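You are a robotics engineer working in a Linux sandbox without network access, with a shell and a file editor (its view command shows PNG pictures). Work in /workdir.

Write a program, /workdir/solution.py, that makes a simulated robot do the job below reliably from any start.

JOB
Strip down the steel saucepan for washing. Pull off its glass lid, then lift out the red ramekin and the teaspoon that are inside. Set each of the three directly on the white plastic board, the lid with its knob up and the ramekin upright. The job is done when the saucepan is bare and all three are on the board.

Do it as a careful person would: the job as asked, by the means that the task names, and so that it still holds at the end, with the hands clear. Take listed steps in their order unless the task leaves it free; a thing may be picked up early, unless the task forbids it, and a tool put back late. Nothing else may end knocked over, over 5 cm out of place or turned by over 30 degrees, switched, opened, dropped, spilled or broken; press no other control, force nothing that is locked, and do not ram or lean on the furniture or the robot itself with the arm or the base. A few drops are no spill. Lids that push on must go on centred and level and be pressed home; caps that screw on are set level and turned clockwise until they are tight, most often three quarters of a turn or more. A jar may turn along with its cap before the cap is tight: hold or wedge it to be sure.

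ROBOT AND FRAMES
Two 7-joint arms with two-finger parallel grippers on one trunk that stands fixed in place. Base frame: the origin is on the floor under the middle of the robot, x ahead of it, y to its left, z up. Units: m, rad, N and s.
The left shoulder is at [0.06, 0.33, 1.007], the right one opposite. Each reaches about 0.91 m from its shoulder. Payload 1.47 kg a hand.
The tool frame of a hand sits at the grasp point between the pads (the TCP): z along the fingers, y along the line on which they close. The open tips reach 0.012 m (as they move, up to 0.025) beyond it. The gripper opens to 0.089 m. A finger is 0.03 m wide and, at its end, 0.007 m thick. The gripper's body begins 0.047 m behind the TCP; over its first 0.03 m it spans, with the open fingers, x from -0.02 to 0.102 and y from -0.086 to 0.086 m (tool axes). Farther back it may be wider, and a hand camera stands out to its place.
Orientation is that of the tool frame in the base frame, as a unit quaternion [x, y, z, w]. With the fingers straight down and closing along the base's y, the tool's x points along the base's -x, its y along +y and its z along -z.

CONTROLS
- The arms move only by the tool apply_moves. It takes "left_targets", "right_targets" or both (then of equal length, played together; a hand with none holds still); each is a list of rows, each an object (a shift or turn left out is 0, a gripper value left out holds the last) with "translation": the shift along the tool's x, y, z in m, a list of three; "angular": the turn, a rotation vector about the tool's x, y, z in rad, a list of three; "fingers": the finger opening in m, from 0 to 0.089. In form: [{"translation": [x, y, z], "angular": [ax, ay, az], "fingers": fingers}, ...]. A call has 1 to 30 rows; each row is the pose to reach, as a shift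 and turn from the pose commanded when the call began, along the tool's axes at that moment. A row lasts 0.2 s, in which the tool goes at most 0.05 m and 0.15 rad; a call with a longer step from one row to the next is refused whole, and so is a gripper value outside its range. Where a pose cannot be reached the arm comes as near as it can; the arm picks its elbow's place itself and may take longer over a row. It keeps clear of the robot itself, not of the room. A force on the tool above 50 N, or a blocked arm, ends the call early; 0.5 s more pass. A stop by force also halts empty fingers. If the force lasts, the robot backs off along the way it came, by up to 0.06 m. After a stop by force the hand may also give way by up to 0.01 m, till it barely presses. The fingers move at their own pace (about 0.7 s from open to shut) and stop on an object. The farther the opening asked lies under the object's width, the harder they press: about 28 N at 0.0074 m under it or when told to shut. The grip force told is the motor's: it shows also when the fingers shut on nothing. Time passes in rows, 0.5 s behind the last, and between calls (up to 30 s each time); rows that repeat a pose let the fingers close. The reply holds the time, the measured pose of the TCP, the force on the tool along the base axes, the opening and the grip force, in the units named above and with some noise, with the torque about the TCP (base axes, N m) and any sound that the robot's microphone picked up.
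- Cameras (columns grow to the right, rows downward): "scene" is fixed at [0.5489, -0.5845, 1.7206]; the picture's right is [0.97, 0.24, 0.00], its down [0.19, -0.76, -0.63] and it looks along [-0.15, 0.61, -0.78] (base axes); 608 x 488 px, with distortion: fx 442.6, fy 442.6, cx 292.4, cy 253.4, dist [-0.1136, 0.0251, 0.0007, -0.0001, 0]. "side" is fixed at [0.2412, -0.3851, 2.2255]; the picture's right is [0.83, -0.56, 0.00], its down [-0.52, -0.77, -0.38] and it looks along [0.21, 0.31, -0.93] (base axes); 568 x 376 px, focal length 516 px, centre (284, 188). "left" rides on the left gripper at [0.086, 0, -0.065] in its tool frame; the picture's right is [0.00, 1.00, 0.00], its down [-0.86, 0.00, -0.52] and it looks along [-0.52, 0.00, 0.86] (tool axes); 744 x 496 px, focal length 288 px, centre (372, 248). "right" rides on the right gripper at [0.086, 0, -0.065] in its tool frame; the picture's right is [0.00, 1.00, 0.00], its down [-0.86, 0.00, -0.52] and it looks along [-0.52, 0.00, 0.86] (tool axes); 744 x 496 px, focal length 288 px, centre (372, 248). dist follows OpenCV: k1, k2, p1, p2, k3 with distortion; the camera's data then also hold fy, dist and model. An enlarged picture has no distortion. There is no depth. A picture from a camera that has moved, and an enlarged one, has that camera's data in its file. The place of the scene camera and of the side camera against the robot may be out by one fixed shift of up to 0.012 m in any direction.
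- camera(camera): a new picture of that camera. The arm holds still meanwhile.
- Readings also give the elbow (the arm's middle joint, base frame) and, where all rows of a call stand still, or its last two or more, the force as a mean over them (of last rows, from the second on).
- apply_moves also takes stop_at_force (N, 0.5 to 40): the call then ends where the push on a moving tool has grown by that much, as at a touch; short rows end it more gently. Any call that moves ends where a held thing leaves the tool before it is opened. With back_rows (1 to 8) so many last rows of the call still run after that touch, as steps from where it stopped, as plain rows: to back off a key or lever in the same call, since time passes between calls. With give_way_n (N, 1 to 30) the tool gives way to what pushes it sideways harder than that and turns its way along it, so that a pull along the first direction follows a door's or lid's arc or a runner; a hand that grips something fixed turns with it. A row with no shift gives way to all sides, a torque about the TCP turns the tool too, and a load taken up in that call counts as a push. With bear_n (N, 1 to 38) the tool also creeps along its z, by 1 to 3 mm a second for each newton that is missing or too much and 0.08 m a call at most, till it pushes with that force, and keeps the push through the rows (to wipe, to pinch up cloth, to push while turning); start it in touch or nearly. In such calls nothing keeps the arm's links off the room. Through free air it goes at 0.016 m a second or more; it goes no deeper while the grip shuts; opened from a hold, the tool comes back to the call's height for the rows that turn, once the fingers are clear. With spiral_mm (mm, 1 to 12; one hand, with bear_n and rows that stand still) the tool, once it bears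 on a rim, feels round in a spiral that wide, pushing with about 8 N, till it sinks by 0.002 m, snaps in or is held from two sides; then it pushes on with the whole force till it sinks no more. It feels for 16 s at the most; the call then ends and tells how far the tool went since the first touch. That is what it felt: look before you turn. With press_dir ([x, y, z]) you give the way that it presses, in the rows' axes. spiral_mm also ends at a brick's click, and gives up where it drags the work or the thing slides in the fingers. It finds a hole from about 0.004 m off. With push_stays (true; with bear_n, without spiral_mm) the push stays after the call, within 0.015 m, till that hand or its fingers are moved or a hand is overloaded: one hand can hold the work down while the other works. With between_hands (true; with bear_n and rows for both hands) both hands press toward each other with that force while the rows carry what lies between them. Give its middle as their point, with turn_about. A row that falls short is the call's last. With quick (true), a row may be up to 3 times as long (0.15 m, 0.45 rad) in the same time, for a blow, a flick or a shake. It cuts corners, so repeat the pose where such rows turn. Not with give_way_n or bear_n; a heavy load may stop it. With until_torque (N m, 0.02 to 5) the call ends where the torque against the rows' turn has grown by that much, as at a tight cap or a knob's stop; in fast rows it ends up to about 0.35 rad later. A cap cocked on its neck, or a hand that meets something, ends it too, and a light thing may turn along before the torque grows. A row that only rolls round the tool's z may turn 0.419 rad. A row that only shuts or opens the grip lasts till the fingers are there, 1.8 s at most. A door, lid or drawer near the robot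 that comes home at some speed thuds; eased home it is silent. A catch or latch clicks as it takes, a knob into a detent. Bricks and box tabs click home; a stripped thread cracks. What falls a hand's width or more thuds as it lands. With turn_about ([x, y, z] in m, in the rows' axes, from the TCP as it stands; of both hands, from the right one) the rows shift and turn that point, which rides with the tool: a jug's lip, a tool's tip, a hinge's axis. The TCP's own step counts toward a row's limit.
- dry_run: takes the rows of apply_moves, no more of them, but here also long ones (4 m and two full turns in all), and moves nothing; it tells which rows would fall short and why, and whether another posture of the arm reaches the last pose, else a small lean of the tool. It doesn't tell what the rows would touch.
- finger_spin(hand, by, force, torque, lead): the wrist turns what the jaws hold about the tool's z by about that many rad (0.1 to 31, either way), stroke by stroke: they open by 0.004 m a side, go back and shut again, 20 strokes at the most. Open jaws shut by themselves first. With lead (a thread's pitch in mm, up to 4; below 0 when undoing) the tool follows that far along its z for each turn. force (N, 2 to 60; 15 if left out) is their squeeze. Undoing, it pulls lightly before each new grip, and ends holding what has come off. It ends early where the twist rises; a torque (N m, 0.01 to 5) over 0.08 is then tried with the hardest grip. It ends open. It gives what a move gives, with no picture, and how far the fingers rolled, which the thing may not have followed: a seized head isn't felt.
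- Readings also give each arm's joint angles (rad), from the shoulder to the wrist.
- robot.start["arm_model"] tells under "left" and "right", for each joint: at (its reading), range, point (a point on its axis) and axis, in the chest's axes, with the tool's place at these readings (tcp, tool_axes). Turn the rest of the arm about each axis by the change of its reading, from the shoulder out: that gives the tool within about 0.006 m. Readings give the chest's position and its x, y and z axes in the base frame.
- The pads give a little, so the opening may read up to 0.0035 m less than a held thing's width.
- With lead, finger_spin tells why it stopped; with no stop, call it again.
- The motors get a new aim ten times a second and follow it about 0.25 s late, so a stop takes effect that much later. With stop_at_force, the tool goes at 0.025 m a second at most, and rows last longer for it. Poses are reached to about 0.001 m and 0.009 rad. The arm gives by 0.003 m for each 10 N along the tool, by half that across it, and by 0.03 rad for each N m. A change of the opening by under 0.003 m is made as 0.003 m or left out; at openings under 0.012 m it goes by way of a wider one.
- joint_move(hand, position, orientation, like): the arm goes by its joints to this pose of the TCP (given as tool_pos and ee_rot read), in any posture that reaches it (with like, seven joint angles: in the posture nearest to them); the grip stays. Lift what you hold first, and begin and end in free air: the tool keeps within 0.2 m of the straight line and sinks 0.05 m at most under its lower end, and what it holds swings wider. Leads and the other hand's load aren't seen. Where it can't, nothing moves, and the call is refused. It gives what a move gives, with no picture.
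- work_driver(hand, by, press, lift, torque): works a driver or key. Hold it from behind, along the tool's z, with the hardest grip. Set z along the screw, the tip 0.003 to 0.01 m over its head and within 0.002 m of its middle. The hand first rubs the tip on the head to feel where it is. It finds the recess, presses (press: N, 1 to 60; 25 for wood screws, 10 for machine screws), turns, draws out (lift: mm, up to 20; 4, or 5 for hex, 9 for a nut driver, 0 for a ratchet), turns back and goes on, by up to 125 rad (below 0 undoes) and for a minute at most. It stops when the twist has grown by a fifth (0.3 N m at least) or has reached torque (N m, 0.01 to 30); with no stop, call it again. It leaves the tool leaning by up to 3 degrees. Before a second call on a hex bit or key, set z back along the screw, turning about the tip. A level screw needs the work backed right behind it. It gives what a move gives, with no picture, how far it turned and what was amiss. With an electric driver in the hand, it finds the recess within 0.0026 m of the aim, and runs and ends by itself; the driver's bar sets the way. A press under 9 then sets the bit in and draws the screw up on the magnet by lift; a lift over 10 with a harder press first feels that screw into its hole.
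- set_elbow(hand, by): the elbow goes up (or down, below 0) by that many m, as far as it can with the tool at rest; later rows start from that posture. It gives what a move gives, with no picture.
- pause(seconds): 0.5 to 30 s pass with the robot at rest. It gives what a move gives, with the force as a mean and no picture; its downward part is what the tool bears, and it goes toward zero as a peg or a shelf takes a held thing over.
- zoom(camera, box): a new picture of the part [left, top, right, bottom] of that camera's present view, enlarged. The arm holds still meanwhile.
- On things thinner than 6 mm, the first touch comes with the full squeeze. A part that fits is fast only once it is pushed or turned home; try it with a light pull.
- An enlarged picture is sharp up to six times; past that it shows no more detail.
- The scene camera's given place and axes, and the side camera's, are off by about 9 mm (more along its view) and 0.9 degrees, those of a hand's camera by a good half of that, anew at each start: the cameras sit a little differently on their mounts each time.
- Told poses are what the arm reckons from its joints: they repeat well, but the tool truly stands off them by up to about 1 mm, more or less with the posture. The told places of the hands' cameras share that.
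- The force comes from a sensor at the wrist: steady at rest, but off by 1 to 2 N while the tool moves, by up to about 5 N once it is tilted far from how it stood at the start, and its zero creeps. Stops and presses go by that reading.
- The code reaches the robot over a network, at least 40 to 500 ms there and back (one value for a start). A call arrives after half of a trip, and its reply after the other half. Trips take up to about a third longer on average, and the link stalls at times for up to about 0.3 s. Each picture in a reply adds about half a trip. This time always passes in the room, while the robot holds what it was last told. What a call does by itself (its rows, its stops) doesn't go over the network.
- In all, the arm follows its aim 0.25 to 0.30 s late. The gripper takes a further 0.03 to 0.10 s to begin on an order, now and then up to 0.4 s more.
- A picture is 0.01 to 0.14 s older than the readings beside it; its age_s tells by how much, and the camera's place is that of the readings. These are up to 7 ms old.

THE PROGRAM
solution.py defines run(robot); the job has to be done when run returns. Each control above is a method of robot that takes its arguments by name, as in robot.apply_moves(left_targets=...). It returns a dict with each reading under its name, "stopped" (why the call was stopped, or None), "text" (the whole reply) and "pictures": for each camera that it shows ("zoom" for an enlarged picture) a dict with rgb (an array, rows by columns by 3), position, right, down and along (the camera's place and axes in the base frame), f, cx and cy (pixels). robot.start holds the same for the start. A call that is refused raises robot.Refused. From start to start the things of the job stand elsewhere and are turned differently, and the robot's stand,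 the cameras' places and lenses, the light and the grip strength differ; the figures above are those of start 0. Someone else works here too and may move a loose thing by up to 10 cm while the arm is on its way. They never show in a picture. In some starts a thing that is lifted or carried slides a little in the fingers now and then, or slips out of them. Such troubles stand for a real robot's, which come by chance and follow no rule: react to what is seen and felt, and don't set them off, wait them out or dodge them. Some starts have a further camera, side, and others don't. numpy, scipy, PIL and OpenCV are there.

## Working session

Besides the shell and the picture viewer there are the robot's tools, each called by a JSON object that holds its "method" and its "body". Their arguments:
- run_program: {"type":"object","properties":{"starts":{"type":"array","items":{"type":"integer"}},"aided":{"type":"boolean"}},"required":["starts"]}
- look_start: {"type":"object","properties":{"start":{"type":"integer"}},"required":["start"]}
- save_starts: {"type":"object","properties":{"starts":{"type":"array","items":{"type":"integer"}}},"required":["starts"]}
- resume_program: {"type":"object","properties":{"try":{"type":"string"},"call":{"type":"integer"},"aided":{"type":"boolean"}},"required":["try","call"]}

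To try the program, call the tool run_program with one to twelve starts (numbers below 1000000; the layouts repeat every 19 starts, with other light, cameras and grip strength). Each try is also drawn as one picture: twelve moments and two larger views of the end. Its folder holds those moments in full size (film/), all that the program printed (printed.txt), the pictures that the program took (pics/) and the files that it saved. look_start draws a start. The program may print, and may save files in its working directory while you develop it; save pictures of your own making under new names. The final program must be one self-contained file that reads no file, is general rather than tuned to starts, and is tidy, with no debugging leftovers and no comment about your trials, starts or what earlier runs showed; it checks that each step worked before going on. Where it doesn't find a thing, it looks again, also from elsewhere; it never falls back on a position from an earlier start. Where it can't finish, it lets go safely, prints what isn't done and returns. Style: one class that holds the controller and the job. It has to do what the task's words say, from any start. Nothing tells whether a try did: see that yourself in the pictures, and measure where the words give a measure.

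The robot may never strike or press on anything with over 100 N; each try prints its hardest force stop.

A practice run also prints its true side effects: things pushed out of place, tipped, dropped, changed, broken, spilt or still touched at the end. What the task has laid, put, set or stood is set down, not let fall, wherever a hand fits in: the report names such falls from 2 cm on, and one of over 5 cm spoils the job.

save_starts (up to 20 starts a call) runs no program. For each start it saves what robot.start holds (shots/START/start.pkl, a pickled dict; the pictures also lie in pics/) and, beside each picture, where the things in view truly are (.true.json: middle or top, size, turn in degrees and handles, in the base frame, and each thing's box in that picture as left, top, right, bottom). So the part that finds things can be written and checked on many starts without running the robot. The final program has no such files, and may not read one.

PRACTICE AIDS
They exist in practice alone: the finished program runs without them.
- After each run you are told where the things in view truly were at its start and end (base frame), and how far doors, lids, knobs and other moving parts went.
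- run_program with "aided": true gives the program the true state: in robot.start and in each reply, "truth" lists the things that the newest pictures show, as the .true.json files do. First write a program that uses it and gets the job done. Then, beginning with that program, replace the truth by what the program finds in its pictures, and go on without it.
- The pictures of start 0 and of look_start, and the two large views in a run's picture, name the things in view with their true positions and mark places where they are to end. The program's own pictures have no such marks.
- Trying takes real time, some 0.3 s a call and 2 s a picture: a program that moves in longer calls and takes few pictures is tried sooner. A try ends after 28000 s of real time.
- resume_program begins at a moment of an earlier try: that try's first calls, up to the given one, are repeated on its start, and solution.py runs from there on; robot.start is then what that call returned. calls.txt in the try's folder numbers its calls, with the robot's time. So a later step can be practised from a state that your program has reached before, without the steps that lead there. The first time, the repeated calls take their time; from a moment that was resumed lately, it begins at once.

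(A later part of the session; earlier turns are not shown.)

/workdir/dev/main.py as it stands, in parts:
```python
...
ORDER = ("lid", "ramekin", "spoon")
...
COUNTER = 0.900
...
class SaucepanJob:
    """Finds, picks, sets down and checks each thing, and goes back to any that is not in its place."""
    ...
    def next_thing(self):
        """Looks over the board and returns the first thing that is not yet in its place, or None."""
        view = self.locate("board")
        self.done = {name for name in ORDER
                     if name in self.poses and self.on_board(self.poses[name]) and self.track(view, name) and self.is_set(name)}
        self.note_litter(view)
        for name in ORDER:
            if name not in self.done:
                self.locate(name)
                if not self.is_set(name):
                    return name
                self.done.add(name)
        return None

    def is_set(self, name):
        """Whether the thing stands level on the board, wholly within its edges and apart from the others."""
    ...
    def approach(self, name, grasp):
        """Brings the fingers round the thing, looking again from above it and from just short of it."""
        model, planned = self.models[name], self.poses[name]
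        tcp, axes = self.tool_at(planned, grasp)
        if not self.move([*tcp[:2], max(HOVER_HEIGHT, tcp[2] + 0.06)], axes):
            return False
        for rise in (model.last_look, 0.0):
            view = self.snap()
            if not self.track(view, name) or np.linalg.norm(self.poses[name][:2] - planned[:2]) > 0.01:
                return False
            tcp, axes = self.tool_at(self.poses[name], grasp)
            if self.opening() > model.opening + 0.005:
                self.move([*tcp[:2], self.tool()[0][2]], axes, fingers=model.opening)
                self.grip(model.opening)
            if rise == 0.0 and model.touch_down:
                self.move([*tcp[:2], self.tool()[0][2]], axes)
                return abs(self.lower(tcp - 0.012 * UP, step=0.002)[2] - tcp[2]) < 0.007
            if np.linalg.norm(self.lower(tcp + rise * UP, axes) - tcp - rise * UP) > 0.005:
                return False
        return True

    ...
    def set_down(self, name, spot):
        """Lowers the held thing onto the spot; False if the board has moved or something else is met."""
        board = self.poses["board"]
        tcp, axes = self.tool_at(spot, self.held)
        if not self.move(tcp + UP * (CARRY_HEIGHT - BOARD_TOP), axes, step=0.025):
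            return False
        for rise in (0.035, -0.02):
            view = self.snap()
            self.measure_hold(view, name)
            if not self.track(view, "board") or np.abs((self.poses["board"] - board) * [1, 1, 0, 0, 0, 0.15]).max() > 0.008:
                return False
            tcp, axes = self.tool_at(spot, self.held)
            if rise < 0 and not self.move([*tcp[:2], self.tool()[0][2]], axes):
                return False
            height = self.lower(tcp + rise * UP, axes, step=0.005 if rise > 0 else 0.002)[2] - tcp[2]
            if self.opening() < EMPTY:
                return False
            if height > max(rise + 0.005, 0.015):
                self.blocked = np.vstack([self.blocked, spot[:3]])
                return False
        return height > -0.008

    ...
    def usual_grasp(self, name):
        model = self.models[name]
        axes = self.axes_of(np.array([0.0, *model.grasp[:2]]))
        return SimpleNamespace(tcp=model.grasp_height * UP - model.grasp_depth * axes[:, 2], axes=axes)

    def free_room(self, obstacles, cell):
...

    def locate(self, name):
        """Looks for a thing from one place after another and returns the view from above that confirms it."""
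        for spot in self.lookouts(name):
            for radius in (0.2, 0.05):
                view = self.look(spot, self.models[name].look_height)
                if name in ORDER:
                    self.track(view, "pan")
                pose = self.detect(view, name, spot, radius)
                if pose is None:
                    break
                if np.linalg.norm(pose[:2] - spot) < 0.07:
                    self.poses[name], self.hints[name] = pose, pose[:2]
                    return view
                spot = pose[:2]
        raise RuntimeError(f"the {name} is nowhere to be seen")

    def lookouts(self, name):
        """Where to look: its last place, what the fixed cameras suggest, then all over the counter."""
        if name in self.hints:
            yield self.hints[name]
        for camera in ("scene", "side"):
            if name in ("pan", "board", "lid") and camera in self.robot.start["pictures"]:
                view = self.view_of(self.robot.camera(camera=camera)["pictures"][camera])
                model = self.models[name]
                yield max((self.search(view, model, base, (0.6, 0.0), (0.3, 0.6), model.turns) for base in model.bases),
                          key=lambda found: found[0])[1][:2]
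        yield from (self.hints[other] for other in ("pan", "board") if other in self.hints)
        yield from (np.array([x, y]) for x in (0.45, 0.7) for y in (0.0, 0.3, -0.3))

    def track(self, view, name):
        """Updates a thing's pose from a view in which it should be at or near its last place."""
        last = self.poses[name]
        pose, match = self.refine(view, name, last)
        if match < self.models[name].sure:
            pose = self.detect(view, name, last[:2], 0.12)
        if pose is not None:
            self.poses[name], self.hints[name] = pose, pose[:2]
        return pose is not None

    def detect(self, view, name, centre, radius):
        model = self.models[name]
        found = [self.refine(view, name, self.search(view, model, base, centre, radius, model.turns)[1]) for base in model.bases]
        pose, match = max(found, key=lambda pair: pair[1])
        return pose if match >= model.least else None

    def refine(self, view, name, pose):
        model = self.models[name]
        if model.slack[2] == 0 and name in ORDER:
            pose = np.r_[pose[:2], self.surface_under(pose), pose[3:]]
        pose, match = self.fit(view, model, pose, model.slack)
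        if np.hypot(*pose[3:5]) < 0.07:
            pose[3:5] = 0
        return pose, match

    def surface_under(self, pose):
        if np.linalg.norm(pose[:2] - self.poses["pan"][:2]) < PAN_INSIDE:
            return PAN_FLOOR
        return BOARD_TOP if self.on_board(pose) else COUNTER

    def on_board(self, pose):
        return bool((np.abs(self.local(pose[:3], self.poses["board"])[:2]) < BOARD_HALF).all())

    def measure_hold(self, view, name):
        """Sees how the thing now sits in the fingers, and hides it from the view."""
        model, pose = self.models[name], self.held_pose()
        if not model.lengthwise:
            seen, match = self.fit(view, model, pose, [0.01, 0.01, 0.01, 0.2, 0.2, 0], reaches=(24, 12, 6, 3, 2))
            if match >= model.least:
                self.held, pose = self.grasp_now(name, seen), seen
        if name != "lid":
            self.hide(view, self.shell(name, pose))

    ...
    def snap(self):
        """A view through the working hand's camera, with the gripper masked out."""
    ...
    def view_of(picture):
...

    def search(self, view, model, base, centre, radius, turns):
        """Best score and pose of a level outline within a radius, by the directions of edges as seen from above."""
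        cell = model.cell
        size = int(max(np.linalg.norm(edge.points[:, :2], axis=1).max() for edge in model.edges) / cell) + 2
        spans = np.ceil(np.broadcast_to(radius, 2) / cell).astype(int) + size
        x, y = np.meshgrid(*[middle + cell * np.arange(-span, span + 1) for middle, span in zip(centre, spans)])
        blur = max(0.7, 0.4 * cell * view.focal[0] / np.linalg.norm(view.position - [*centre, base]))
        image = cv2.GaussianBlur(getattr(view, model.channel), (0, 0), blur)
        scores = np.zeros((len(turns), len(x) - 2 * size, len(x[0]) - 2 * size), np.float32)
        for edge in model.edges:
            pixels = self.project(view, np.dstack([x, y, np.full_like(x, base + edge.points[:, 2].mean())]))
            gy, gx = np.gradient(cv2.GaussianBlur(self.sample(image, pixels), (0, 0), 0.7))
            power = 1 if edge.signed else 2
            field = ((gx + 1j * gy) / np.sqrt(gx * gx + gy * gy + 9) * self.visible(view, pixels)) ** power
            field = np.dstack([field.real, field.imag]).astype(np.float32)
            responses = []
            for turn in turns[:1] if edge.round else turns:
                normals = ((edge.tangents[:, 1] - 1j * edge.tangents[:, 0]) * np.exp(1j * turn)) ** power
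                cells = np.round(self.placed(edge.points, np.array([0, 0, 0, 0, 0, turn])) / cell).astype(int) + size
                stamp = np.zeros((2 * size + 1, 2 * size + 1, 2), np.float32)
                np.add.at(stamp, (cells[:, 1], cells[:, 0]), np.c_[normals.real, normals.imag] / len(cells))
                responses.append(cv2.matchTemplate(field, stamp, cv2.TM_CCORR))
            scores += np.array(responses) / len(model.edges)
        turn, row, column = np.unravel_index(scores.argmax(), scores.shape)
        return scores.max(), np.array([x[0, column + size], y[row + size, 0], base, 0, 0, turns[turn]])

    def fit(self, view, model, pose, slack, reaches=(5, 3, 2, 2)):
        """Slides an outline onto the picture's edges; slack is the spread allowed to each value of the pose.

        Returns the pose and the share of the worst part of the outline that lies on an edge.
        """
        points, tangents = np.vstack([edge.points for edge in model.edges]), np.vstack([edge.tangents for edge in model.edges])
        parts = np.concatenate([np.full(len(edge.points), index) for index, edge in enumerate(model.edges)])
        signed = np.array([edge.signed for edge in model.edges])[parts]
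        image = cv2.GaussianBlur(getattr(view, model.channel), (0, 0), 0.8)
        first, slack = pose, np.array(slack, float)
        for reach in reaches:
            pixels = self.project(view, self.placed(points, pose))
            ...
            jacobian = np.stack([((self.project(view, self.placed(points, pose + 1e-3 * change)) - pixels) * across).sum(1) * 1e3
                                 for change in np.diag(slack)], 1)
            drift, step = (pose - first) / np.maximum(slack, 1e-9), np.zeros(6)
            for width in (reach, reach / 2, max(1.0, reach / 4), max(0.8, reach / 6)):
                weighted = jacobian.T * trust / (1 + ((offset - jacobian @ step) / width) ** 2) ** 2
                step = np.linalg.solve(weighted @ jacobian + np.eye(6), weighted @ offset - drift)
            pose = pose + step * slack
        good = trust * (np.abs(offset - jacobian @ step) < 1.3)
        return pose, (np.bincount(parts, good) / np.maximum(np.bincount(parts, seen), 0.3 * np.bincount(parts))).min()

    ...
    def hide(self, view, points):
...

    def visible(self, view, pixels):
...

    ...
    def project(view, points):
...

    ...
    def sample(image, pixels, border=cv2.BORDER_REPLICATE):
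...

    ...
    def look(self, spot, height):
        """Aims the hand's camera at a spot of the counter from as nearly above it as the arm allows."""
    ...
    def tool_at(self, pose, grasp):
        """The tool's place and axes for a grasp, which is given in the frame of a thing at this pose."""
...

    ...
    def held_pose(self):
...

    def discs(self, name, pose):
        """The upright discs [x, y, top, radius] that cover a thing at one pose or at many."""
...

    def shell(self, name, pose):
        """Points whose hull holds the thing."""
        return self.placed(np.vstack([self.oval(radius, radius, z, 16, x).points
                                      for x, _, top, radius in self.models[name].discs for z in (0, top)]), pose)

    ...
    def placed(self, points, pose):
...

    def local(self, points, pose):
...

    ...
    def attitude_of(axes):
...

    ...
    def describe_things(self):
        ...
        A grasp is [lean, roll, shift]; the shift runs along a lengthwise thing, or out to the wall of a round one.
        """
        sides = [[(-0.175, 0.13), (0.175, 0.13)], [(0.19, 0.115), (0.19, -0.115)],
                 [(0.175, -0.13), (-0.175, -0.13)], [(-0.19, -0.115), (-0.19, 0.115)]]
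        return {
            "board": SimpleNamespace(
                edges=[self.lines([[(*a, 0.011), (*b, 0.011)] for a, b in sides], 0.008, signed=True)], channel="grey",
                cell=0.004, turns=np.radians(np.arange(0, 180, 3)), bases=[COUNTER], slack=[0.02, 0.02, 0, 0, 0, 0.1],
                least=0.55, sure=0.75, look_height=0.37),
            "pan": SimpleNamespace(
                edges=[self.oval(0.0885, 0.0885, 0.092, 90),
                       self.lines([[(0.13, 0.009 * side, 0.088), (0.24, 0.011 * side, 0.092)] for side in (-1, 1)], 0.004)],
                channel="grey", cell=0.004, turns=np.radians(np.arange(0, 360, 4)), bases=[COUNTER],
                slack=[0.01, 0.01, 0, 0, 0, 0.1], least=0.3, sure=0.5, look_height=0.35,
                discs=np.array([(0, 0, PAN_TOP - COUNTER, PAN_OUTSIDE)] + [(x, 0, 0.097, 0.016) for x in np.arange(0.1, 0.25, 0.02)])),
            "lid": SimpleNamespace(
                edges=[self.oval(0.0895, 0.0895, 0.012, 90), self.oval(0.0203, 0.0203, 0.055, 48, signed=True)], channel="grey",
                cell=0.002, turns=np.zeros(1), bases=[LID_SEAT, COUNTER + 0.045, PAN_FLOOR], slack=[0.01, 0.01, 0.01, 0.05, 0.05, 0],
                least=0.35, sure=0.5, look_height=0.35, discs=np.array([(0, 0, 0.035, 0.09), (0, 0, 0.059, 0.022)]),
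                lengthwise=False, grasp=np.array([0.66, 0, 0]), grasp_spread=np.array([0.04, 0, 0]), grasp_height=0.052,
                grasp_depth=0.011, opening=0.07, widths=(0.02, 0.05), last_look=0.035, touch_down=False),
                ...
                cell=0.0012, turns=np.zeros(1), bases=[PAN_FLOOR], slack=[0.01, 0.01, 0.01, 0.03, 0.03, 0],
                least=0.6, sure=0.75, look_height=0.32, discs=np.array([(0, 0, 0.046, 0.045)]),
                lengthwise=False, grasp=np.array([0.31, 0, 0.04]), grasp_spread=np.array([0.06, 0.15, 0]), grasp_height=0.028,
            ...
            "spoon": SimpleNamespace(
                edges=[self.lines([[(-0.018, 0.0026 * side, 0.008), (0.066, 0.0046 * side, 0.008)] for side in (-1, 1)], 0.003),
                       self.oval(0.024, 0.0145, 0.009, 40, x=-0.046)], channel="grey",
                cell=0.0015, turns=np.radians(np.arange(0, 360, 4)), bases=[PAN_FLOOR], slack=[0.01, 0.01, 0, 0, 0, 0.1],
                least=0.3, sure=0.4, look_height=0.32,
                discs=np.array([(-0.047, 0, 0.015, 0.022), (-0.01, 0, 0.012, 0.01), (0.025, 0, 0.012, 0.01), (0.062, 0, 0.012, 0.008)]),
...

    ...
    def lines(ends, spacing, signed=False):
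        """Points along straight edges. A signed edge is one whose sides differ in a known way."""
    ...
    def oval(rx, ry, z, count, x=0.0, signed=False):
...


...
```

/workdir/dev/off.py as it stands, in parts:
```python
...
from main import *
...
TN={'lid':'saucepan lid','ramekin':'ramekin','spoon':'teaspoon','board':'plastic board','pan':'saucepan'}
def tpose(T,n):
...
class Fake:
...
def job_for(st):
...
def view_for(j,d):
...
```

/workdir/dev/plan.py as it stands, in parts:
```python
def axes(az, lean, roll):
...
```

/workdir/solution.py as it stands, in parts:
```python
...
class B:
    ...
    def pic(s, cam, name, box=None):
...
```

View /tmp/s.png

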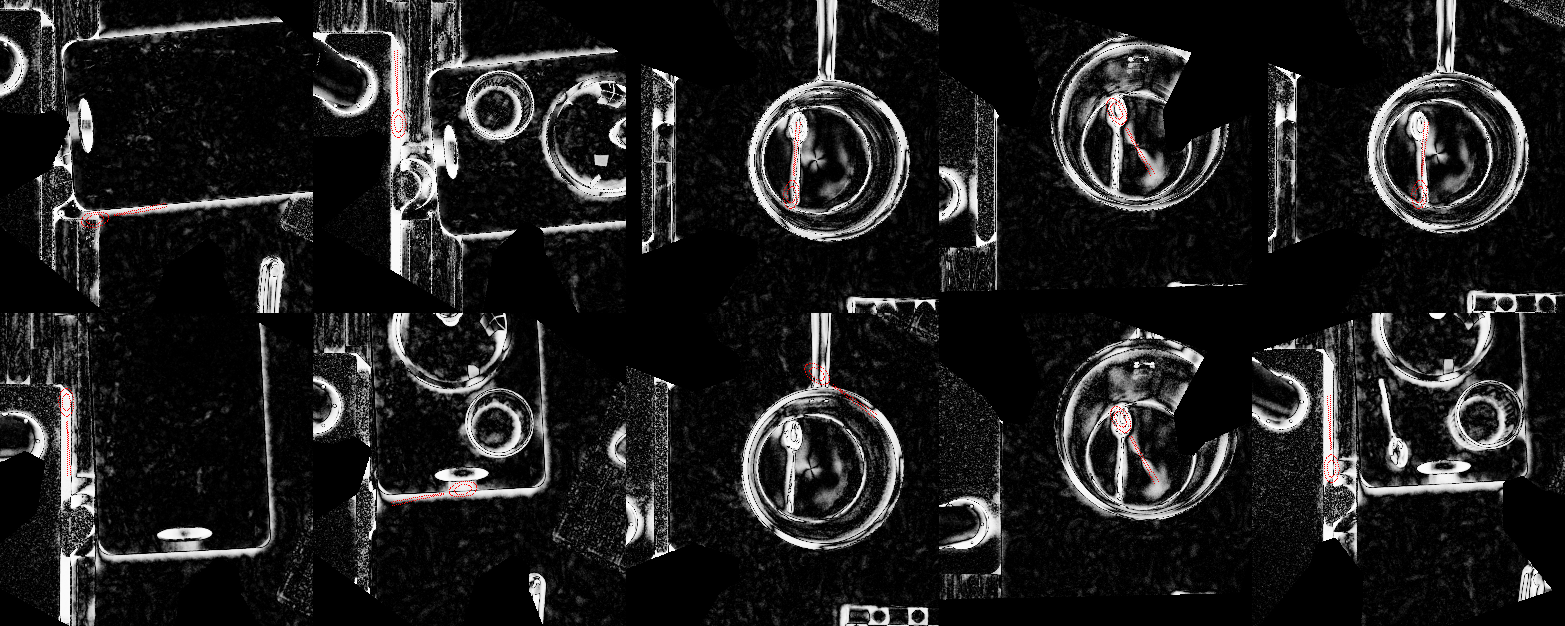

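```bash
cd /workdir && cat > /tmp/t5.py <<'E'
exec(open('/workdir/dev/off.py').read())
D=[]
for st in (2,3,4,5,6,15):
    j=job_for(st)
    for f in sorted(glob.glob(f'runs/006_start{st}/[01]*.pkl')):
        tag=f.split('/')[-1][3:-4]
        if tag in ('board','ramekin_look','spoon_look','spoon_hover','spoon_placed','ramekin_placed','lid_placed'):
            d=pickle.load(open(f,'rb')); v=view_for(j,d); T=d['truth']
            for n in ('lid','ramekin'): j.hide(v,j.shell(n,tpose(T,n)))
            D.append((st,tag,v,tpose(T,'spoon') if 'teaspoon' in T else np.zeros(6)))
cell=0.0015; size=56
def stamp(pts,turn,w=None):
    c=np.round(j.placed(pts,np.array([0,0,0,0,0,turn]))/cell).astype(int)+size
    s=np.zeros((2*size+1,2*size+1),np.float32); np.add.at(s,(c[:,1],c[:,0]),1/len(c)); return s
def ostamp(e,turn):
    c=np.round(j.placed(e.points,np.array([0,0,0,0,0,turn]))/cell).astype(int)+size; nn=((e.tangents[:,1]-1j*e.tangents[:,0])*np.exp(1j*turn))**2
    s=np.zeros((2*size+1,2*size+1,2),np.float32); np.add.at(s,(c[:,1],c[:,0]),np.c_[nn.real,nn.imag]/len(c)); return s
bowl=np.vstack([j.oval(0.021*k,0.012*k,0.009,int(40*k),x=-0.046).points for k in (1,0.6)])
eb=j.oval(0.0235,0.014,0.009,48,x=-0.046); es=j.lines([[(-0.018,0.0022*s,0.008),(0.066,0.0043*s,0.008)] for s in (-1,1)],0.003)
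ends=np.abs(eb.tangents[:,1])>0.6
e1=SimpleNamespace(points=eb.points[ends],tangents=eb.tangents[ends]); e2=SimpleNamespace(points=eb.points[~ends],tangents=eb.tangents[~ends])
quiet=np.vstack([j.lines([[(-0.012,0.012*s,0.008),(0.06,0.014*s,0.008)] for s in (-1,1)],0.003).points])
turns=np.radians(np.arange(0,360,4))
R={};ims=[]
for st,tag,v,tp in D:
    c=(v.position+v.axes[2]*0.3)[:2]; sp=int(0.15/cell)+size
    x,y=np.meshgrid(*[m+cell*np.arange(-sp,sp+1) for m in c]); z=(0.9115 if 'placed' in tag else 0.905)+0.008
    px=j.project(v,np.dstack([x,y,0*x+z])); I=cv2.GaussianBlur(j.sample(cv2.GaussianBlur(v.grey,(0,0),0.7),px),(0,0),0.7); vis=j.visible(v,px)
    X,Y=x[size:-size,size:-size],y[size:-size,size:-size]; near=np.hypot(X-tp[0],Y-tp[1])<0.008; far=np.hypot(X-tp[0],Y-tp[1])>0.06
    has=tag not in ('board','ramekin_placed','lid_placed')
    gy,gx=np.gradient(I); F=((gx+1j*gy)/np.sqrt(gx*gx+gy*gy+9)*vis)**2; B=np.abs(F).astype(np.float32); F=np.dstack([F.real,F.imag]).astype(np.float32)
    S={}
    for t in turns:
        o=lambda e: cv2.matchTemplate(F,ostamp(e,t),cv2.TM_CCORR)
        a,b,s,q,bb=o(e1),o(e2),o(es),cv2.matchTemplate(B,stamp(quiet,t),cv2.TM_CCORR),cv2.matchTemplate(B,stamp(bowl,t),cv2.TM_CCORR)
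        ob=(a*ends.sum()+b*(~ends).sum())/48
        for n,val in dict(mean=(ob+s)/2,min2=np.minimum(ob,s),min3=np.minimum(np.minimum(a,b),s),mean3=(a+b+s)/3,gm2=np.sqrt(ob.clip(0)*s.clip(0)),gm3=np.cbrt(a.clip(0)*b.clip(0)*s.clip(0)),gmq=np.sqrt(ob.clip(0)*(s-0.5*q).clip(0)),gm3q=np.cbrt(a.clip(0)*b.clip(0)*s.clip(0))-0.3*q,gmb=np.cbrt(ob.clip(0)*s.clip(0)*(bb-q).clip(0))).items(): S.setdefault(n,[]).append(val)
    for n in S:
        A=np.array(S[n]); ok=np.abs((turns-tp[5]+np.pi)%(2*np.pi)-np.pi)<0.15
        tr=A[ok][:,near].max() if has and near.any() else np.nan
        Fa=np.where(far[None]|(np.abs((turns-tp[5]+np.pi)%(2*np.pi)-np.pi)>0.5)[:,None,None],A,-1)
        R.setdefault(n,{}).setdefault(tag,[]).append((tr*100,100*Fa.max()))
for k in R:
    print(k.ljust(6),' | '.join('%s %.0f/%.0f'%(t[:11],np.min(np.array(e)[:,0]),np.max(np.array(e)[:,1])) for t,e in R[k].items()))
print(np.array(R['gm3q']['spoon_look']).T)
E
time python3 /tmp/t5.py
```

```text
mean   board nan/58 | lid_placed nan/54 | ramekin_loo 53/48 | ramekin_pla nan/64 | spoon_look 61/52 | spoon_hover 62/57 | spoon_place 64/60
min2   board nan/51 | lid_placed nan/48 | ramekin_loo 44/38 | ramekin_pla nan/48 | spoon_look 53/46 | spoon_hover 49/56 | spoon_place 62/53
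min3   board nan/50 | lid_placed nan/47 | ramekin_loo 37/37 | ramekin_pla nan/48 | spoon_look 48/45 | spoon_hover 45/49 | spoon_place 45/47
mean3  board nan/53 | lid_placed nan/52 | ramekin_loo 49/44 | ramekin_pla nan/56 | spoon_look 63/54 | spoon_hover 58/58 | spoon_place 64/55
gm2    board nan/54 | lid_placed nan/54 | ramekin_loo 52/45 | ramekin_pla nan/61 | spoon_look 59/50 | spoon_hover 61/57 | spoon_place 64/56
gm3    board nan/53 | lid_placed nan/51 | ramekin_loo 46/42 | ramekin_pla nan/49 | spoon_look 61/52 | spoon_hover 57/57 | spoon_place 61/53
gmq    board nan/49 | lid_placed nan/46 | ramekin_loo 45/42 | ramekin_pla nan/58 | spoon_look 40/41 | spoon_hover 53/47 | spoon_place 49/49
gm3q   board nan/43 | lid_placed nan/42 | ramekin_loo 37/35 | ramekin_pla nan/42 | spoon_look 45/38 | spoon_hover 46/45 | spoon_place 42/44
gmb    board nan/49 | lid_placed nan/45 | ramekin_loo 55/42 | ramekin_pla nan/49 | spoon_look 51/49 | spoon_hover 57/46 | spoon_place 54/47
[[48.6 45.  59.3 66.1 48.8 49.4 52.5]
 [36.9 34.5 30.4 32.  32.  38.  34.3]]
real	1m8.176s
user	1m7.793s
sys	0m0.588s
```

```bash
cd /workdir && python3 - <<'E'
import re
s=open('dev/main.py').read()
def rep(a,b,n=1):
    global s
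    assert s.count(a)==n,(a,s.count(a)); s=s.replace(a,b)
rep('''        self.done = {name for name in ORDER
                     if name in self.poses and self.on_board(self.poses[name]) and self.track(view, name) and self.is_set(name)}
''','''        self.done = {name for name in ORDER if name in self.poses and self.on_board(self.poses[name])
                     and self.detect(view, name, self.hints[name], 0.05) and self.is_set(name)}
''')
rep('''            view = self.snap()
            if not self.track(view, name) or np.linalg.norm(self.poses[name][:2] - planned[:2]) > 0.01:
                return False
''','''            seen = self.detect(self.snap(), name, planned[:2], 0.11) if rise else self.follow(self.snap(), name)
            if not seen or np.linalg.norm(self.poses[name][:2] - planned[:2]) > 0.01:
                return False
''')
rep('if not self.track(view, "board") or','if not self.follow(view, "board") or')
a=s.index('    def locate(self, name):'); b=s.index('    def lookouts(')
s=s[:a]+'''    def locate(self, name):
        """Looks for a thing from one place after another and returns the view from above that confirms it."""
        for spot in self.lookouts(name):
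            for _ in range(2):
                view = self.look(spot, self.models[name].look_height)
                if name in ORDER and np.linalg.norm(spot - self.hints["pan"]) < 0.2:
                    self.detect(view, "pan", self.hints["pan"], 0.12)
                if not self.detect(view, name, spot, 0.16):
                    break
                if np.linalg.norm(self.hints[name] - spot) < 0.06:
                    return view
                spot = self.hints[name]
        raise RuntimeError(f"the {name} is nowhere to be seen")

'''+s[b:]
rep('''                model = self.models[name]
                yield max((self.search(view, model, base, (0.6, 0.0), (0.3, 0.6), model.turns) for base in model.bases),
                          key=lambda found: found[0])[1][:2]
''','''                yield self.search(view, self.models[name], (0.6, 0.0), (0.3, 0.6))[1][:2]
''')
a=s.index('    def track(self, view, name):'); b=s.index('    def surface_under(')
s=s[:a]+'''    def detect(self, view, name, centre, radius):
        """Searches a view for a thing round a centre and notes its pose; False if it is not seen."""
        if name == "spoon":
            view = self.uncluttered(view)
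        score, pose = self.search(view, self.models[name], centre, radius)
        return score >= self.models[name].least_score and self.follow(view, name, pose)

    def follow(self, view, name, pose=None):
        """Refines a thing's pose in a view that may show only a part of it; False if it is no longer there."""
        model, pose = self.models[name], self.poses[name] if pose is None else pose
        if name == "spoon":
            pose = np.r_[pose[:2], self.surface_under(pose), pose[3:]]
        pose, match = self.fit(view, model, pose, model.slack)
        if np.hypot(*pose[3:5]) < 0.07:
            pose[3:5] = 0
        if match >= model.least_match:
            self.poses[name], self.hints[name] = pose, pose[:2]
        return match >= model.least_match

    def uncluttered(self, view):
        """The view without the saucepan's wall and handle or the things on the board, whose edges mimic a spoon."""
        pan = self.poses["pan"]
        masked, floor = (SimpleNamespace(**{**vars(view), "clear": view.clear.copy()}) for _ in range(2))
        self.hide(masked, self.shell("pan", pan, slice(1)))
        self.hide(masked, self.placed(np.array([(x, y, 0.09) for x in (0.09, 0.255) for y in (-0.012, 0.012)]), pan))
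        self.hide(floor, self.placed(self.oval(0.074, 0.074, 0.005, 32).points, pan))
        masked.clear |= view.clear - floor.clear
        for name in self.done - {"spoon"}:
            self.hide(masked, self.shell(name, self.poses[name]))
        return masked

'''+s[b:]
rep('''            if match >= model.least:
                self.held''','''            if match >= model.least_match:
                self.held''')
a=s.index('    def search(self'); b=s.index('    def fit(self')
s=s[:a]+'''    def search(self, view, model, centre, radius):
        """Best score and pose of a level outline round a centre, at any of the heights at which it may lie."""
        size = int(max(np.linalg.norm(edge.points[:, :2], axis=1).max() for edge in model.edges) / model.cell) + 2
        spans = np.ceil(np.broadcast_to(radius, 2) / model.cell).astype(int) + size
        x, y = np.meshgrid(*[middle + model.cell * np.arange(-span, span + 1) for middle, span in zip(centre, spans)])
        blur = max(0.7, 0.4 * model.cell * view.focal[0] / np.linalg.norm(view.position - [*centre, COUNTER]))
        image = cv2.GaussianBlur(getattr(view, model.channel), (0, 0), blur)
        scores = np.ones((len(model.bases), len(model.turns), len(x) - 2 * size, len(x[0]) - 2 * size), np.float32)
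        for base, score in zip(model.bases, scores):
            for edge in model.edges:
                pixels = self.project(view, np.dstack([x, y, np.full_like(x, base + edge.points[:, 2].mean())]))
                score *= self.agreement(self.sample(image, pixels), self.visible(view, pixels), edge, model, size).clip(0)
        base, turn, row, column = np.unravel_index(scores.argmax(), scores.shape)
        return (scores.max() ** (1 / len(model.edges)),
                np.array([x[0, column + size], y[row + size, 0], model.bases[base], 0, 0, model.turns[turn]]))

    def agreement(self, plan, visible, edge, model, size):
        """For each turn and place, how well the edges of a picture as seen from above run along a part of an outline."""
        gy, gx = np.gradient(cv2.GaussianBlur(plan, (0, 0), 0.7))
        power = 1 if edge.signed else 2
        field = ((gx + 1j * gy) / np.sqrt(gx * gx + gy * gy + 9) * visible) ** power
        field = np.dstack([field.real, field.imag]).astype(np.float32)
        responses = []
        for turn in model.turns[:1] if edge.round else model.turns:
            normals = ((edge.tangents[:, 1] - 1j * edge.tangents[:, 0]) * np.exp(1j * turn)) ** power
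            cells = np.round(self.placed(edge.points, np.array([0, 0, 0, 0, 0, turn])) / model.cell).astype(int) + size
            stamp = np.zeros((2 * size + 1, 2 * size + 1, 2), np.float32)
            np.add.at(stamp, (cells[:, 1], cells[:, 0]), np.c_[normals.real, normals.imag] / len(cells))
            responses.append(cv2.matchTemplate(field, stamp, cv2.TM_CCORR))
        return np.array(responses)

'''+s[b:]
rep('''        Returns the pose and the share of the worst part of the outline that lies on an edge.''','''        Returns the pose and, of the worst part of the outline that is in view, the share that lies on an edge.''')
rep('''        return pose, (np.bincount(parts, good) / np.maximum(np.bincount(parts, seen), 0.3 * np.bincount(parts))).min()''',
'''        shares = [good[part].sum() / seen[part].sum() for part in (parts == index for index in range(len(model.edges)))
                  if seen[part].mean() > 0.2]
        return pose, min(shares, default=0.0)''')
rep('''    def shell(self, name, pose):
        """Points whose hull holds the thing."""''','''    def shell(self, name, pose, which=slice(None)):
        """Points whose hull holds the thing, or some of its discs."""''')
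rep('in self.models[name].discs for z in (0, top)','in self.models[name].discs[which] for z in (0, top)')
rep('least=0.55, sure=0.75','least_score=0.5, least_match=0.5')
rep('''                edges=[self.oval(0.0885, 0.0885, 0.092, 90),
                       self.lines([[(0.13, 0.009 * side, 0.088), (0.24, 0.011 * side, 0.092)] for side in (-1, 1)], 0.004)],
                channel="grey", cell=0.004,''','''                edges=[self.oval(0.0885, 0.0885, 0.092, 90), self.oval(0.0835, 0.0835, 0.087, 90), self.oval(0.082, 0.082, 0.006, 90),
                       self.lines([[(0.11, 0.009 * side, 0.09), (0.21, 0.012 * side, 0.09)] for side in (-1, 1)], 0.005)],
                channel="grey", cell=0.003,''')
rep('least=0.3, sure=0.5','least_score=0.4, least_match=0.1')
rep('least=0.35, sure=0.5','least_score=0.5, least_match=0.45')
rep('least=0.6, sure=0.75','least_score=0.55, least_match=0.6')
rep('least=0.3, sure=0.4','least_score=0.45, least_match=0.25')
rep('''[[(-0.018, 0.0026 * side, 0.008), (0.066, 0.0046 * side, 0.008)] for side in (-1, 1)], 0.003),
                       self.oval(0.024, 0.0145, 0.009, 40, x=-0.046)]''','''[[(-0.018, 0.0022 * side, 0.008), (0.066, 0.0043 * side, 0.008)] for side in (-1, 1)], 0.003),
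                       self.oval(0.0235, 0.014, 0.009, 48, x=-0.046)]''')
open('dev/main.py','w').write(s)
E
cat > /tmp/t2.py <<'E'
exec(open('/workdir/dev/off.py').read())
E={}
for st in (2,3,4,5,6,15):
    j=job_for(st)
    for f in sorted(glob.glob(f'runs/006_start{st}/[01]*.pkl')):
        tag=f.split('/')[-1][3:-4]
        names={'board':['-spoon','-pan'],'lid_look':['lid','pan'],'lid_hover':['lid'],'ramekin_look':['pan','ramekin','spoon','-lid'],'spoon_look':['pan','spoon','-ramekin','-lid'],'spoon_hover':['spoon'],
          'lid_placed':['-spoon','-ramekin','lid'],'ramekin_placed':['-spoon','-pan'],'spoon_placed':['spoon']}.get(tag,[])
        d=pickle.load(open(f,'rb'))
        if not names: continue
        v=view_for(j,d)
        for n in TN:
            if TN[n] in d['truth']: j.poses[n]=tpose(d['truth'],n)
        j.done={n for n in ORDER if n in j.poses and j.on_board(j.poses[n])}
        for n in names:
            neg=n[0]=='-'; n=n.strip('-'); tp=j.poses.get(n,np.zeros(6)); t=time.time(); m=j.models[n]
            c=(v.position+v.axes[2]*0.3)[:2] if neg else tp[:2]+0.01
            u=j.uncluttered(v) if n=='spoon' else v
            sc,p=j.search(u,m,c,0.16)
            if n=='spoon': p[2]=j.surface_under(p)
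            p,mt=j.fit(u,m,p,m.slack)
            per={'board':np.pi,'spoon':2*np.pi,'pan':2*np.pi}.get(n)
            dy=np.degrees((p[5]-tp[5]+per/2)%per-per/2) if per else 0
            E.setdefault((tag,'-'*neg+n),[]).append(np.r_[(p-tp)[:3]*1000,dy,np.degrees(np.hypot(*p[3:5])),sc*100,mt*100,(time.time()-t)*1000])
for k,e in E.items():
    e=np.array(e)
    if k[1][0]=='-': print(str(k).ljust(30),'score',e[:,5].astype(int),'match',e[:,6].astype(int))
    else: print(str(k).ljust(30),len(e),'mean',e.mean(0)[:5],'sd',e.std(0)[:4],'min',e.min(0)[5:7],'ms',int(e[:,7].mean()))
j=SaucepanJob(Fake(None)); E={}
for st in range(38):
    s=pickle.load(open(f'shots/{st}/start.pkl','rb')); import json
    T={t['name']:t for f in glob.glob(f'shots/{st}/pics/*.true.json') for t in (lambda d:d if isinstance(d,list) else d.get('things',d.get('truth')))(json.load(open(f)))}
    for cam in ('scene','side'):
        v=j.view_of(s['pictures'][cam])
        for n in ('pan','lid','board'):
            sc,p=j.search(v,j.models[n],(0.6,0),(0.3,0.6)); tp=tpose(T,'lid' if n=='pan' else n)
            E.setdefault((cam,n),[]).append(int(100*np.linalg.norm((p-tp)[:2])))
for k in E: print(k,' '.join(map(str,E[k])))
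E
time python3 /tmp/t2.py
```

```text
('board', '-spoon')            score [52 52 50 48 50 47] match [37 60 45 29 49 30]
('board', '-pan')              score [17 23 21 24 25 19] match [ 6 13 12 21 18 13]
('lid_look', 'lid')            6 mean [-1.1 -0.4 -1.7  0.   0.4] sd [0.9 0.5 0.5 0. ] min [78.5 79.9] ms 56
('lid_look', 'pan')            6 mean [-2.5  1.3  0.   0.4  0. ] sd [1.1 0.9 0.  0.4] min [66.4 33.9] ms 372
('lid_hover', 'lid')           6 mean [-0.9 -0.1 -1.1  0.   0.4] sd [0.8 0.6 0.2 0. ] min [66.7 89.5] ms 54
('lid_placed', '-spoon')       score [48 52 47 50 52 46] match [22 38 30 39 46 29]
('lid_placed', '-ramekin')     score [27 24 24 30 22 29] match [17 23 25 20 14 21]
('lid_placed', 'lid')          6 mean [-0.9  1.3 -3.1  0.   2.3] sd [0.8 0.6 2.  0. ] min [81.6 60.9] ms 57
('ramekin_look', 'pan')        6 mean [-0.9 -0.6  0.   0.2  0. ] sd [0.7 0.8 0.  0.1] min [74.8 71. ] ms 368
('ramekin_look', 'ramekin')    6 mean [-0.9 -0.1  0.7  0.   0.6] sd [0.8 0.9 0.4 0. ] min [96.2 96. ] ms 19
('ramekin_look', 'spoon')      6 mean [ 3.   1.1  0.  28.4  0. ] sd [ 3.4  4.9  0.  63.4] min [51.1 39.5] ms 978
('ramekin_look', '-lid')       score [54 48 48 47 49 47] match [35 32 29 23 29 27]
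('ramekin_placed', '-spoon')   score [53 50 61 55 46] match [46 41 35 45 39]
('ramekin_placed', '-pan')     score [31 29 32 33 36] match [19 18 23 28 23]
('spoon_look', 'pan')          7 mean [-1.1 -0.3  0.  -0.5  0. ] sd [1.  0.9 0.  0.3] min [65.2 58.4] ms 376
('spoon_look', 'spoon')        7 mean [-2.5 -1.5  0.1  2.9  0. ] sd [2.1 1.7 0.3 1.8] min [59.6 64.3] ms 976
('spoon_look', '-ramekin')     score [19 21 20 20 20 20 18] match [15 13 16 18 12 16 13]
('spoon_look', '-lid')         score [50 54 45 50 48 45 47] match [28 34 31 35 27 30 27]
('spoon_hover', 'spoon')       7 mean [-0.8 -2.4  0.1  2.2  0. ] sd [1.9 3.4 0.3 1. ] min [56.2 45.8] ms 978
('spoon_placed', 'spoon')      5 mean [-1.8  2.1  0.7  1.2  0. ] sd [2.2 2.  0.4 0.6] min [60.8 54.2] ms 992
('scene', 'pan') 1 2 2 2 5 1 1 2 1 4 2 1 0 2 2 1 1 2 1 1 1 2 1 1 3 1 2 1 3 2 0 2 1 4 1 1 3 1
('scene', 'lid') 7 4 8 4 10 3 4 1 1 2 6 8 1 2 1 2 5 3 4 2 3 5 6 3 6 6 5 3 5 2 3 5 1 3 7 1 2 4
('scene', 'board') 1 1 2 1 3 1 1 1 2 2 1 1 1 2 1 0 1 2 0 2 1 1 0 1 2 1 1 1 1 2 0 2 0 3 0 0 3 1
('side', 'pan') 1 1 1 1 0 1 0 0 0 1 1 2 0 0 1 1 2 2 0 0 2 2 1 1 4 0 0 1 0 0 0 2 1 1 0 2 1 0
('side', 'lid') 5 2 0 0 4 2 0 8 16 4 3 11 3 12 5 5 1 2 0 25 2 1 1 0 22 4 0 2 0 7 1 2 2 0 1 5 1 2
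('side', 'board') 0 0 0 1 0 0 0 0 1 0 0 1 1 1 0 3 2 1 0 2 1 1 1 0 1 0 0 0 0 0 1 1 1 1 1 1 1 0
real	2m46.211s
user	2m43.834s
sys	0m2.999s
```

```bash
cd /workdir && cat > dev/wrap.py <<'E'


# ---------------- development wrapper
import pickle, time, traceback
TN = {'lid': 'saucepan lid', 'ramekin': 'ramekin', 'spoon': 'teaspoon', 'board': 'plastic board', 'pan': 'saucepan'}
def tpose(T, n):
    t = T[TN[n]]; c = np.array(t['centre']); y = np.radians(t['yaw'] or 0); z = t['foot_top_z'][0]
    if n == 'pan': c[:2] -= 0.083*np.array([np.cos(y), np.sin(y)])
    if n == 'spoon': y += np.pi; z += 0.003
    return np.array([c[0], c[1], z, 0, 0, y])
class Proxy:
    def __init__(s, r):
        s.r, s.start, s.Refused, s.truth, s.f, s.t, s.n, s.events = r, r.start, r.Refused, {}, open('log.txt', 'w'), 0, 0, []
        s.note(r.start)
    def log(s, *a):
        with np.printoptions(precision=4, suppress=True, linewidth=200): print('%6.1f #%d' % (s.t, s.n), *a, file=s.f, flush=True)
    def event(s, e): s.events.append(e); s.log('EVENT', e)
    def note(s, o):
        s.t = o.get('time', s.t); s.fresh = set()
        for t in o.get('truth') or []: s.truth[t['name']] = t; s.fresh.add(t['name'])
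    def __getattr__(s, k):
        def call(**kw):
            s.n += 1
            try: o = getattr(s.r, k)(**kw)
            except s.Refused as e: s.event('refused %s %s' % (k, str(e)[:150])); raise
            s.note(o)
            if k == 'camera': s.pic = o['pictures'][kw['camera']]
            else:
                h = kw.get('hand') or ('left' if 'left_targets' in kw else 'right')
                ex = [l for l in o['text'].split('\n') if l and not l.startswith(('left_', 'right_', 'time', 'chest', 'stopped', 'truth'))]
                s.log('  ', k[:5], h[0], len(kw.get(h+'_targets', [])), o[h+'_tool_pos'], 'F', np.round(o[h+'_force'], 1).tolist(), 'w', o[h+'_grip_width'], 'q', np.round(o[h+'_joint angles'], 1).tolist(), (o['stopped'] or '')[:40], str(ex)[:200] if ex else '')
                if o['stopped'] and 'as much as was asked' not in o['stopped']: s.event('stop:'+o['stopped'][:30])
                if 'thud' in o['text']: s.event('thud')
            return o
        return call
class Dev(SaucepanJob):
    k = 0
    def snap(s):
        import sys
        v = super().snap(); s.k += 1; tag = sys._getframe(1).f_code.co_name
        if tag == 'look': tag = 'look_'+str(sys._getframe(2).f_locals.get('name'))
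        else: tag += '_%s%s' % (sys._getframe(1).f_locals.get('name'), '' if sys._getframe(1).f_locals.get('rise', 1) > 0 else '_late')
        r = s.robot; pic = dict(r.pic); pic['rgb'] = cv2.imencode('.png', pic['rgb'])[1]
        pickle.dump({'pic': pic, 'truth': dict(r.truth), 'fresh': r.fresh, 'read': {k: v for k, v in s.state.items() if k not in ('pictures', 'truth')}, 'arm': s.arm, 'mount': s.mounts[s.arm],
                     'poses': dict(s.poses), 'held': s.held, 'done': set(s.done)}, open('%02d_%s.pkl' % (s.k, tag), 'wb'))
        r.log('snap', s.k, tag, 'cal %.2f' % s.mounts[s.arm].match); return v
    def search(s, *a):
        r = super().search(*a); s.score = r[0]; s.found = r[1]; return r
    def fit(s, *a, **k):
        r = super().fit(*a, **k); s.match = r[1]; return r
    def detect(s, view, name, c, rad):
        ok = super().detect(view, name, c, rad); s.robot.log('detect', name, ok, 'score %.2f' % s.score, s.found[:3]); return ok
    def follow(s, view, name, pose=None):
        ok = super().follow(view, name, pose); r = s.robot; e = ''
        if ok and TN[name] in r.fresh: e = np.round((s.poses[name]-tpose(r.truth, name))[:3]*1000).astype(int)
        r.log('follow', name, ok, 'match %.2f' % s.match, s.poses.get(name), 'err', e); return ok
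    def measure_hold(s, view, name):
        a = s.held_pose(); s.match = -1; super().measure_hold(view, name); b = s.held_pose(); t = s.robot.truth.get(TN[name], {})
        s.robot.log('hold', name, 'match %.2f' % s.match, 'shift', np.round((b-a)[:3]*1000), 'tilt %.1f' % np.degrees(np.hypot(*b[3:5])), 'true', t.get('tilt'), np.round((b[:2]-t['centre'][:2])*1000) if t else '')
    def plan_grasp(s, name, arm):
        g = super().plan_grasp(name, arm); s.robot.log('grasp', name, arm, np.round(np.degrees(s.attitude_of(s.tool_at(s.poses[name], g)[1]))), g.tcp, 'reach %.3f clear %.3f' % (g.reach, g.clearance)); return g
    def plan_spot(s, name, g, arm):
        t = time.time(); r = super().plan_spot(name, g, arm); s.robot.log('spot', name, arm, 'reach %.3f' % r[0], r[1], 'on board', s.local(r[1][:3], s.poses['board'])[:2], '%.1fs' % (time.time()-t)); return r
    def note_litter(s, v):
        super().note_litter(v)
        if len(s.litter): s.robot.event('litter %d' % len(s.litter))
    def pick(s, name):
        ok = super().pick(name)
        if not ok: s.robot.event('pick failed '+name)
        return ok
    def set_down(s, name, spot):
        ok = super().set_down(name, spot)
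        s.robot.log('set_down', name, ok, s.held_pose())
        if not ok: s.robot.event('set_down failed '+name)
        return ok
    def park(s, arm):
        if arm == 'left': s.robot.event('arm switch')
        super().park(arm)
def run(robot):
    p = Proxy(robot)
    try: Dev(p).run()
    except Exception: print(traceback.format_exc()[-700:])
    print('t', p.t, p.events)
E
cat dev/main.py dev/wrap.py > solution.py; python3 -c "import solution"
```

```text
(no output)
```

{"method": "run_program", "body": {"starts": [1], "aided": true}}

```text
start 1: the program ran to its end; ended at 150 s after 81 calls; force stops 0; side effects: none; picture: runs/008_start1/film.png
truly, at the start (base frame, m): saucepan lid middle [0.513, 0.25, 1.015], turned -90.0 degrees; plastic board middle [0.452, -0.179, 0.906], turned 177.0 degrees; ramekin middle [0.538, 0.25, 0.928], turned -90.0 degrees; teaspoon middle [0.483, 0.248, 0.912], turned -89.0 degrees; wire clamp bow middle [0.742, -0.067, 1.021], slid to 0.0015 (shut 0.0, open 0.009); wooden jar lid middle [0.75, -0.1, 1.021], turned to -0.0 degrees (shut 0.0, open 125.0); wire clamp lever middle [0.741, -0.063, 0.982], turned to -0.0 degrees (shut 0.0, open 155.0); heap of mustard middle [0.695, -0.156, 0.927]; little mustard dish middle [0.695, -0.157, 0.918], turned -92.0 degrees; saucepan middle [0.513, 0.167, 0.949], turned -90.0 degrees; clip-top mustard jar middle [0.75, -0.099, 0.957], turned -76.0 degrees
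truly, at the end (base frame, m): saucepan lid middle [0.496, -0.165, 0.941], turned -97.0 degrees; plastic board middle [0.452, -0.179, 0.906], turned 177.0 degrees; ramekin middle [0.353, -0.107, 0.934], turned -104.0 degrees; teaspoon middle [0.38, -0.247, 0.918], turned 157.0 degrees; wire clamp bow middle [0.742, -0.067, 1.021], slid to 0.0015 (shut 0.0, open 0.009); wooden jar lid middle [0.75, -0.1, 1.021], turned to -0.0 degrees (shut 0.0, open 125.0); wire clamp loop middle [0.742, -0.068, 1.005], turned to -0.5 degrees (shut 0.0, open 235.0); heap of mustard middle [0.695, -0.157, 0.927]; little mustard dish middle [0.694, -0.158, 0.918], turned -97.0 degrees; wire clamp lever middle [0.741, -0.063, 0.982], turned to -0.0 degrees (shut 0.0, open 155.0); clip-top mustard jar middle [0.75, -0.099, 0.957], turned -76.0 degrees; utensil drawer middle [0.506, -0.2, 0.768], slid to 0.0 (shut 0.0, open 0.34); frankfurter sausage middle [0.75, -0.203, 0.927]; hot dog bun middle [0.756, -0.21, 0.931]; saucepan middle [0.513, 0.167, 0.949], turned -90.0 degrees; burlap cloth middle [0.764, -0.121, 0.901], its own corners [[0.567, -0.014, 0.901], [0.717, -0.341, 0.901], [0.962, -0.228, 0.901], [0.815, 0.1, 0.901]], 100% lying open
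truly, parts that move: wire clamp bow slides from 0 (shut) to 9 (open) mm: 1.5 at the start, 1.5 to 1.5 on the way, 1.5 at the end; wooden jar lid turns from 0 (shut) to 125 (open) degrees: -0 at the start, -0 to -0 on the way, -0 at the end; wire clamp lever turns from 0 (shut) to 155 (open) degrees: -0 at the start, -0 to -0 on the way, -0 at the end; cutlery drawer slides from 0 (shut) to 340 (open) mm: 0 at the start, 0 to 0 on the way, 0 at the end; utensil drawer slides from 0 (shut) to 340 (open) mm: 0 at the start, 0 to 0 on the way, 0 at the end; wire clamp loop turns from 0 (shut) to 235 (open) degrees: -0.5 at the start, -0.5 to -0.5 on the way, -0.5 at the end; hob power key slides from 0 (shut) to 2 (open) mm: -0 at the start, -0 to -0 on the way, -0 at the end
Done: the saucepan is bare, and lid, ramekin and teaspoon are on the board.
t 149.3 []
```

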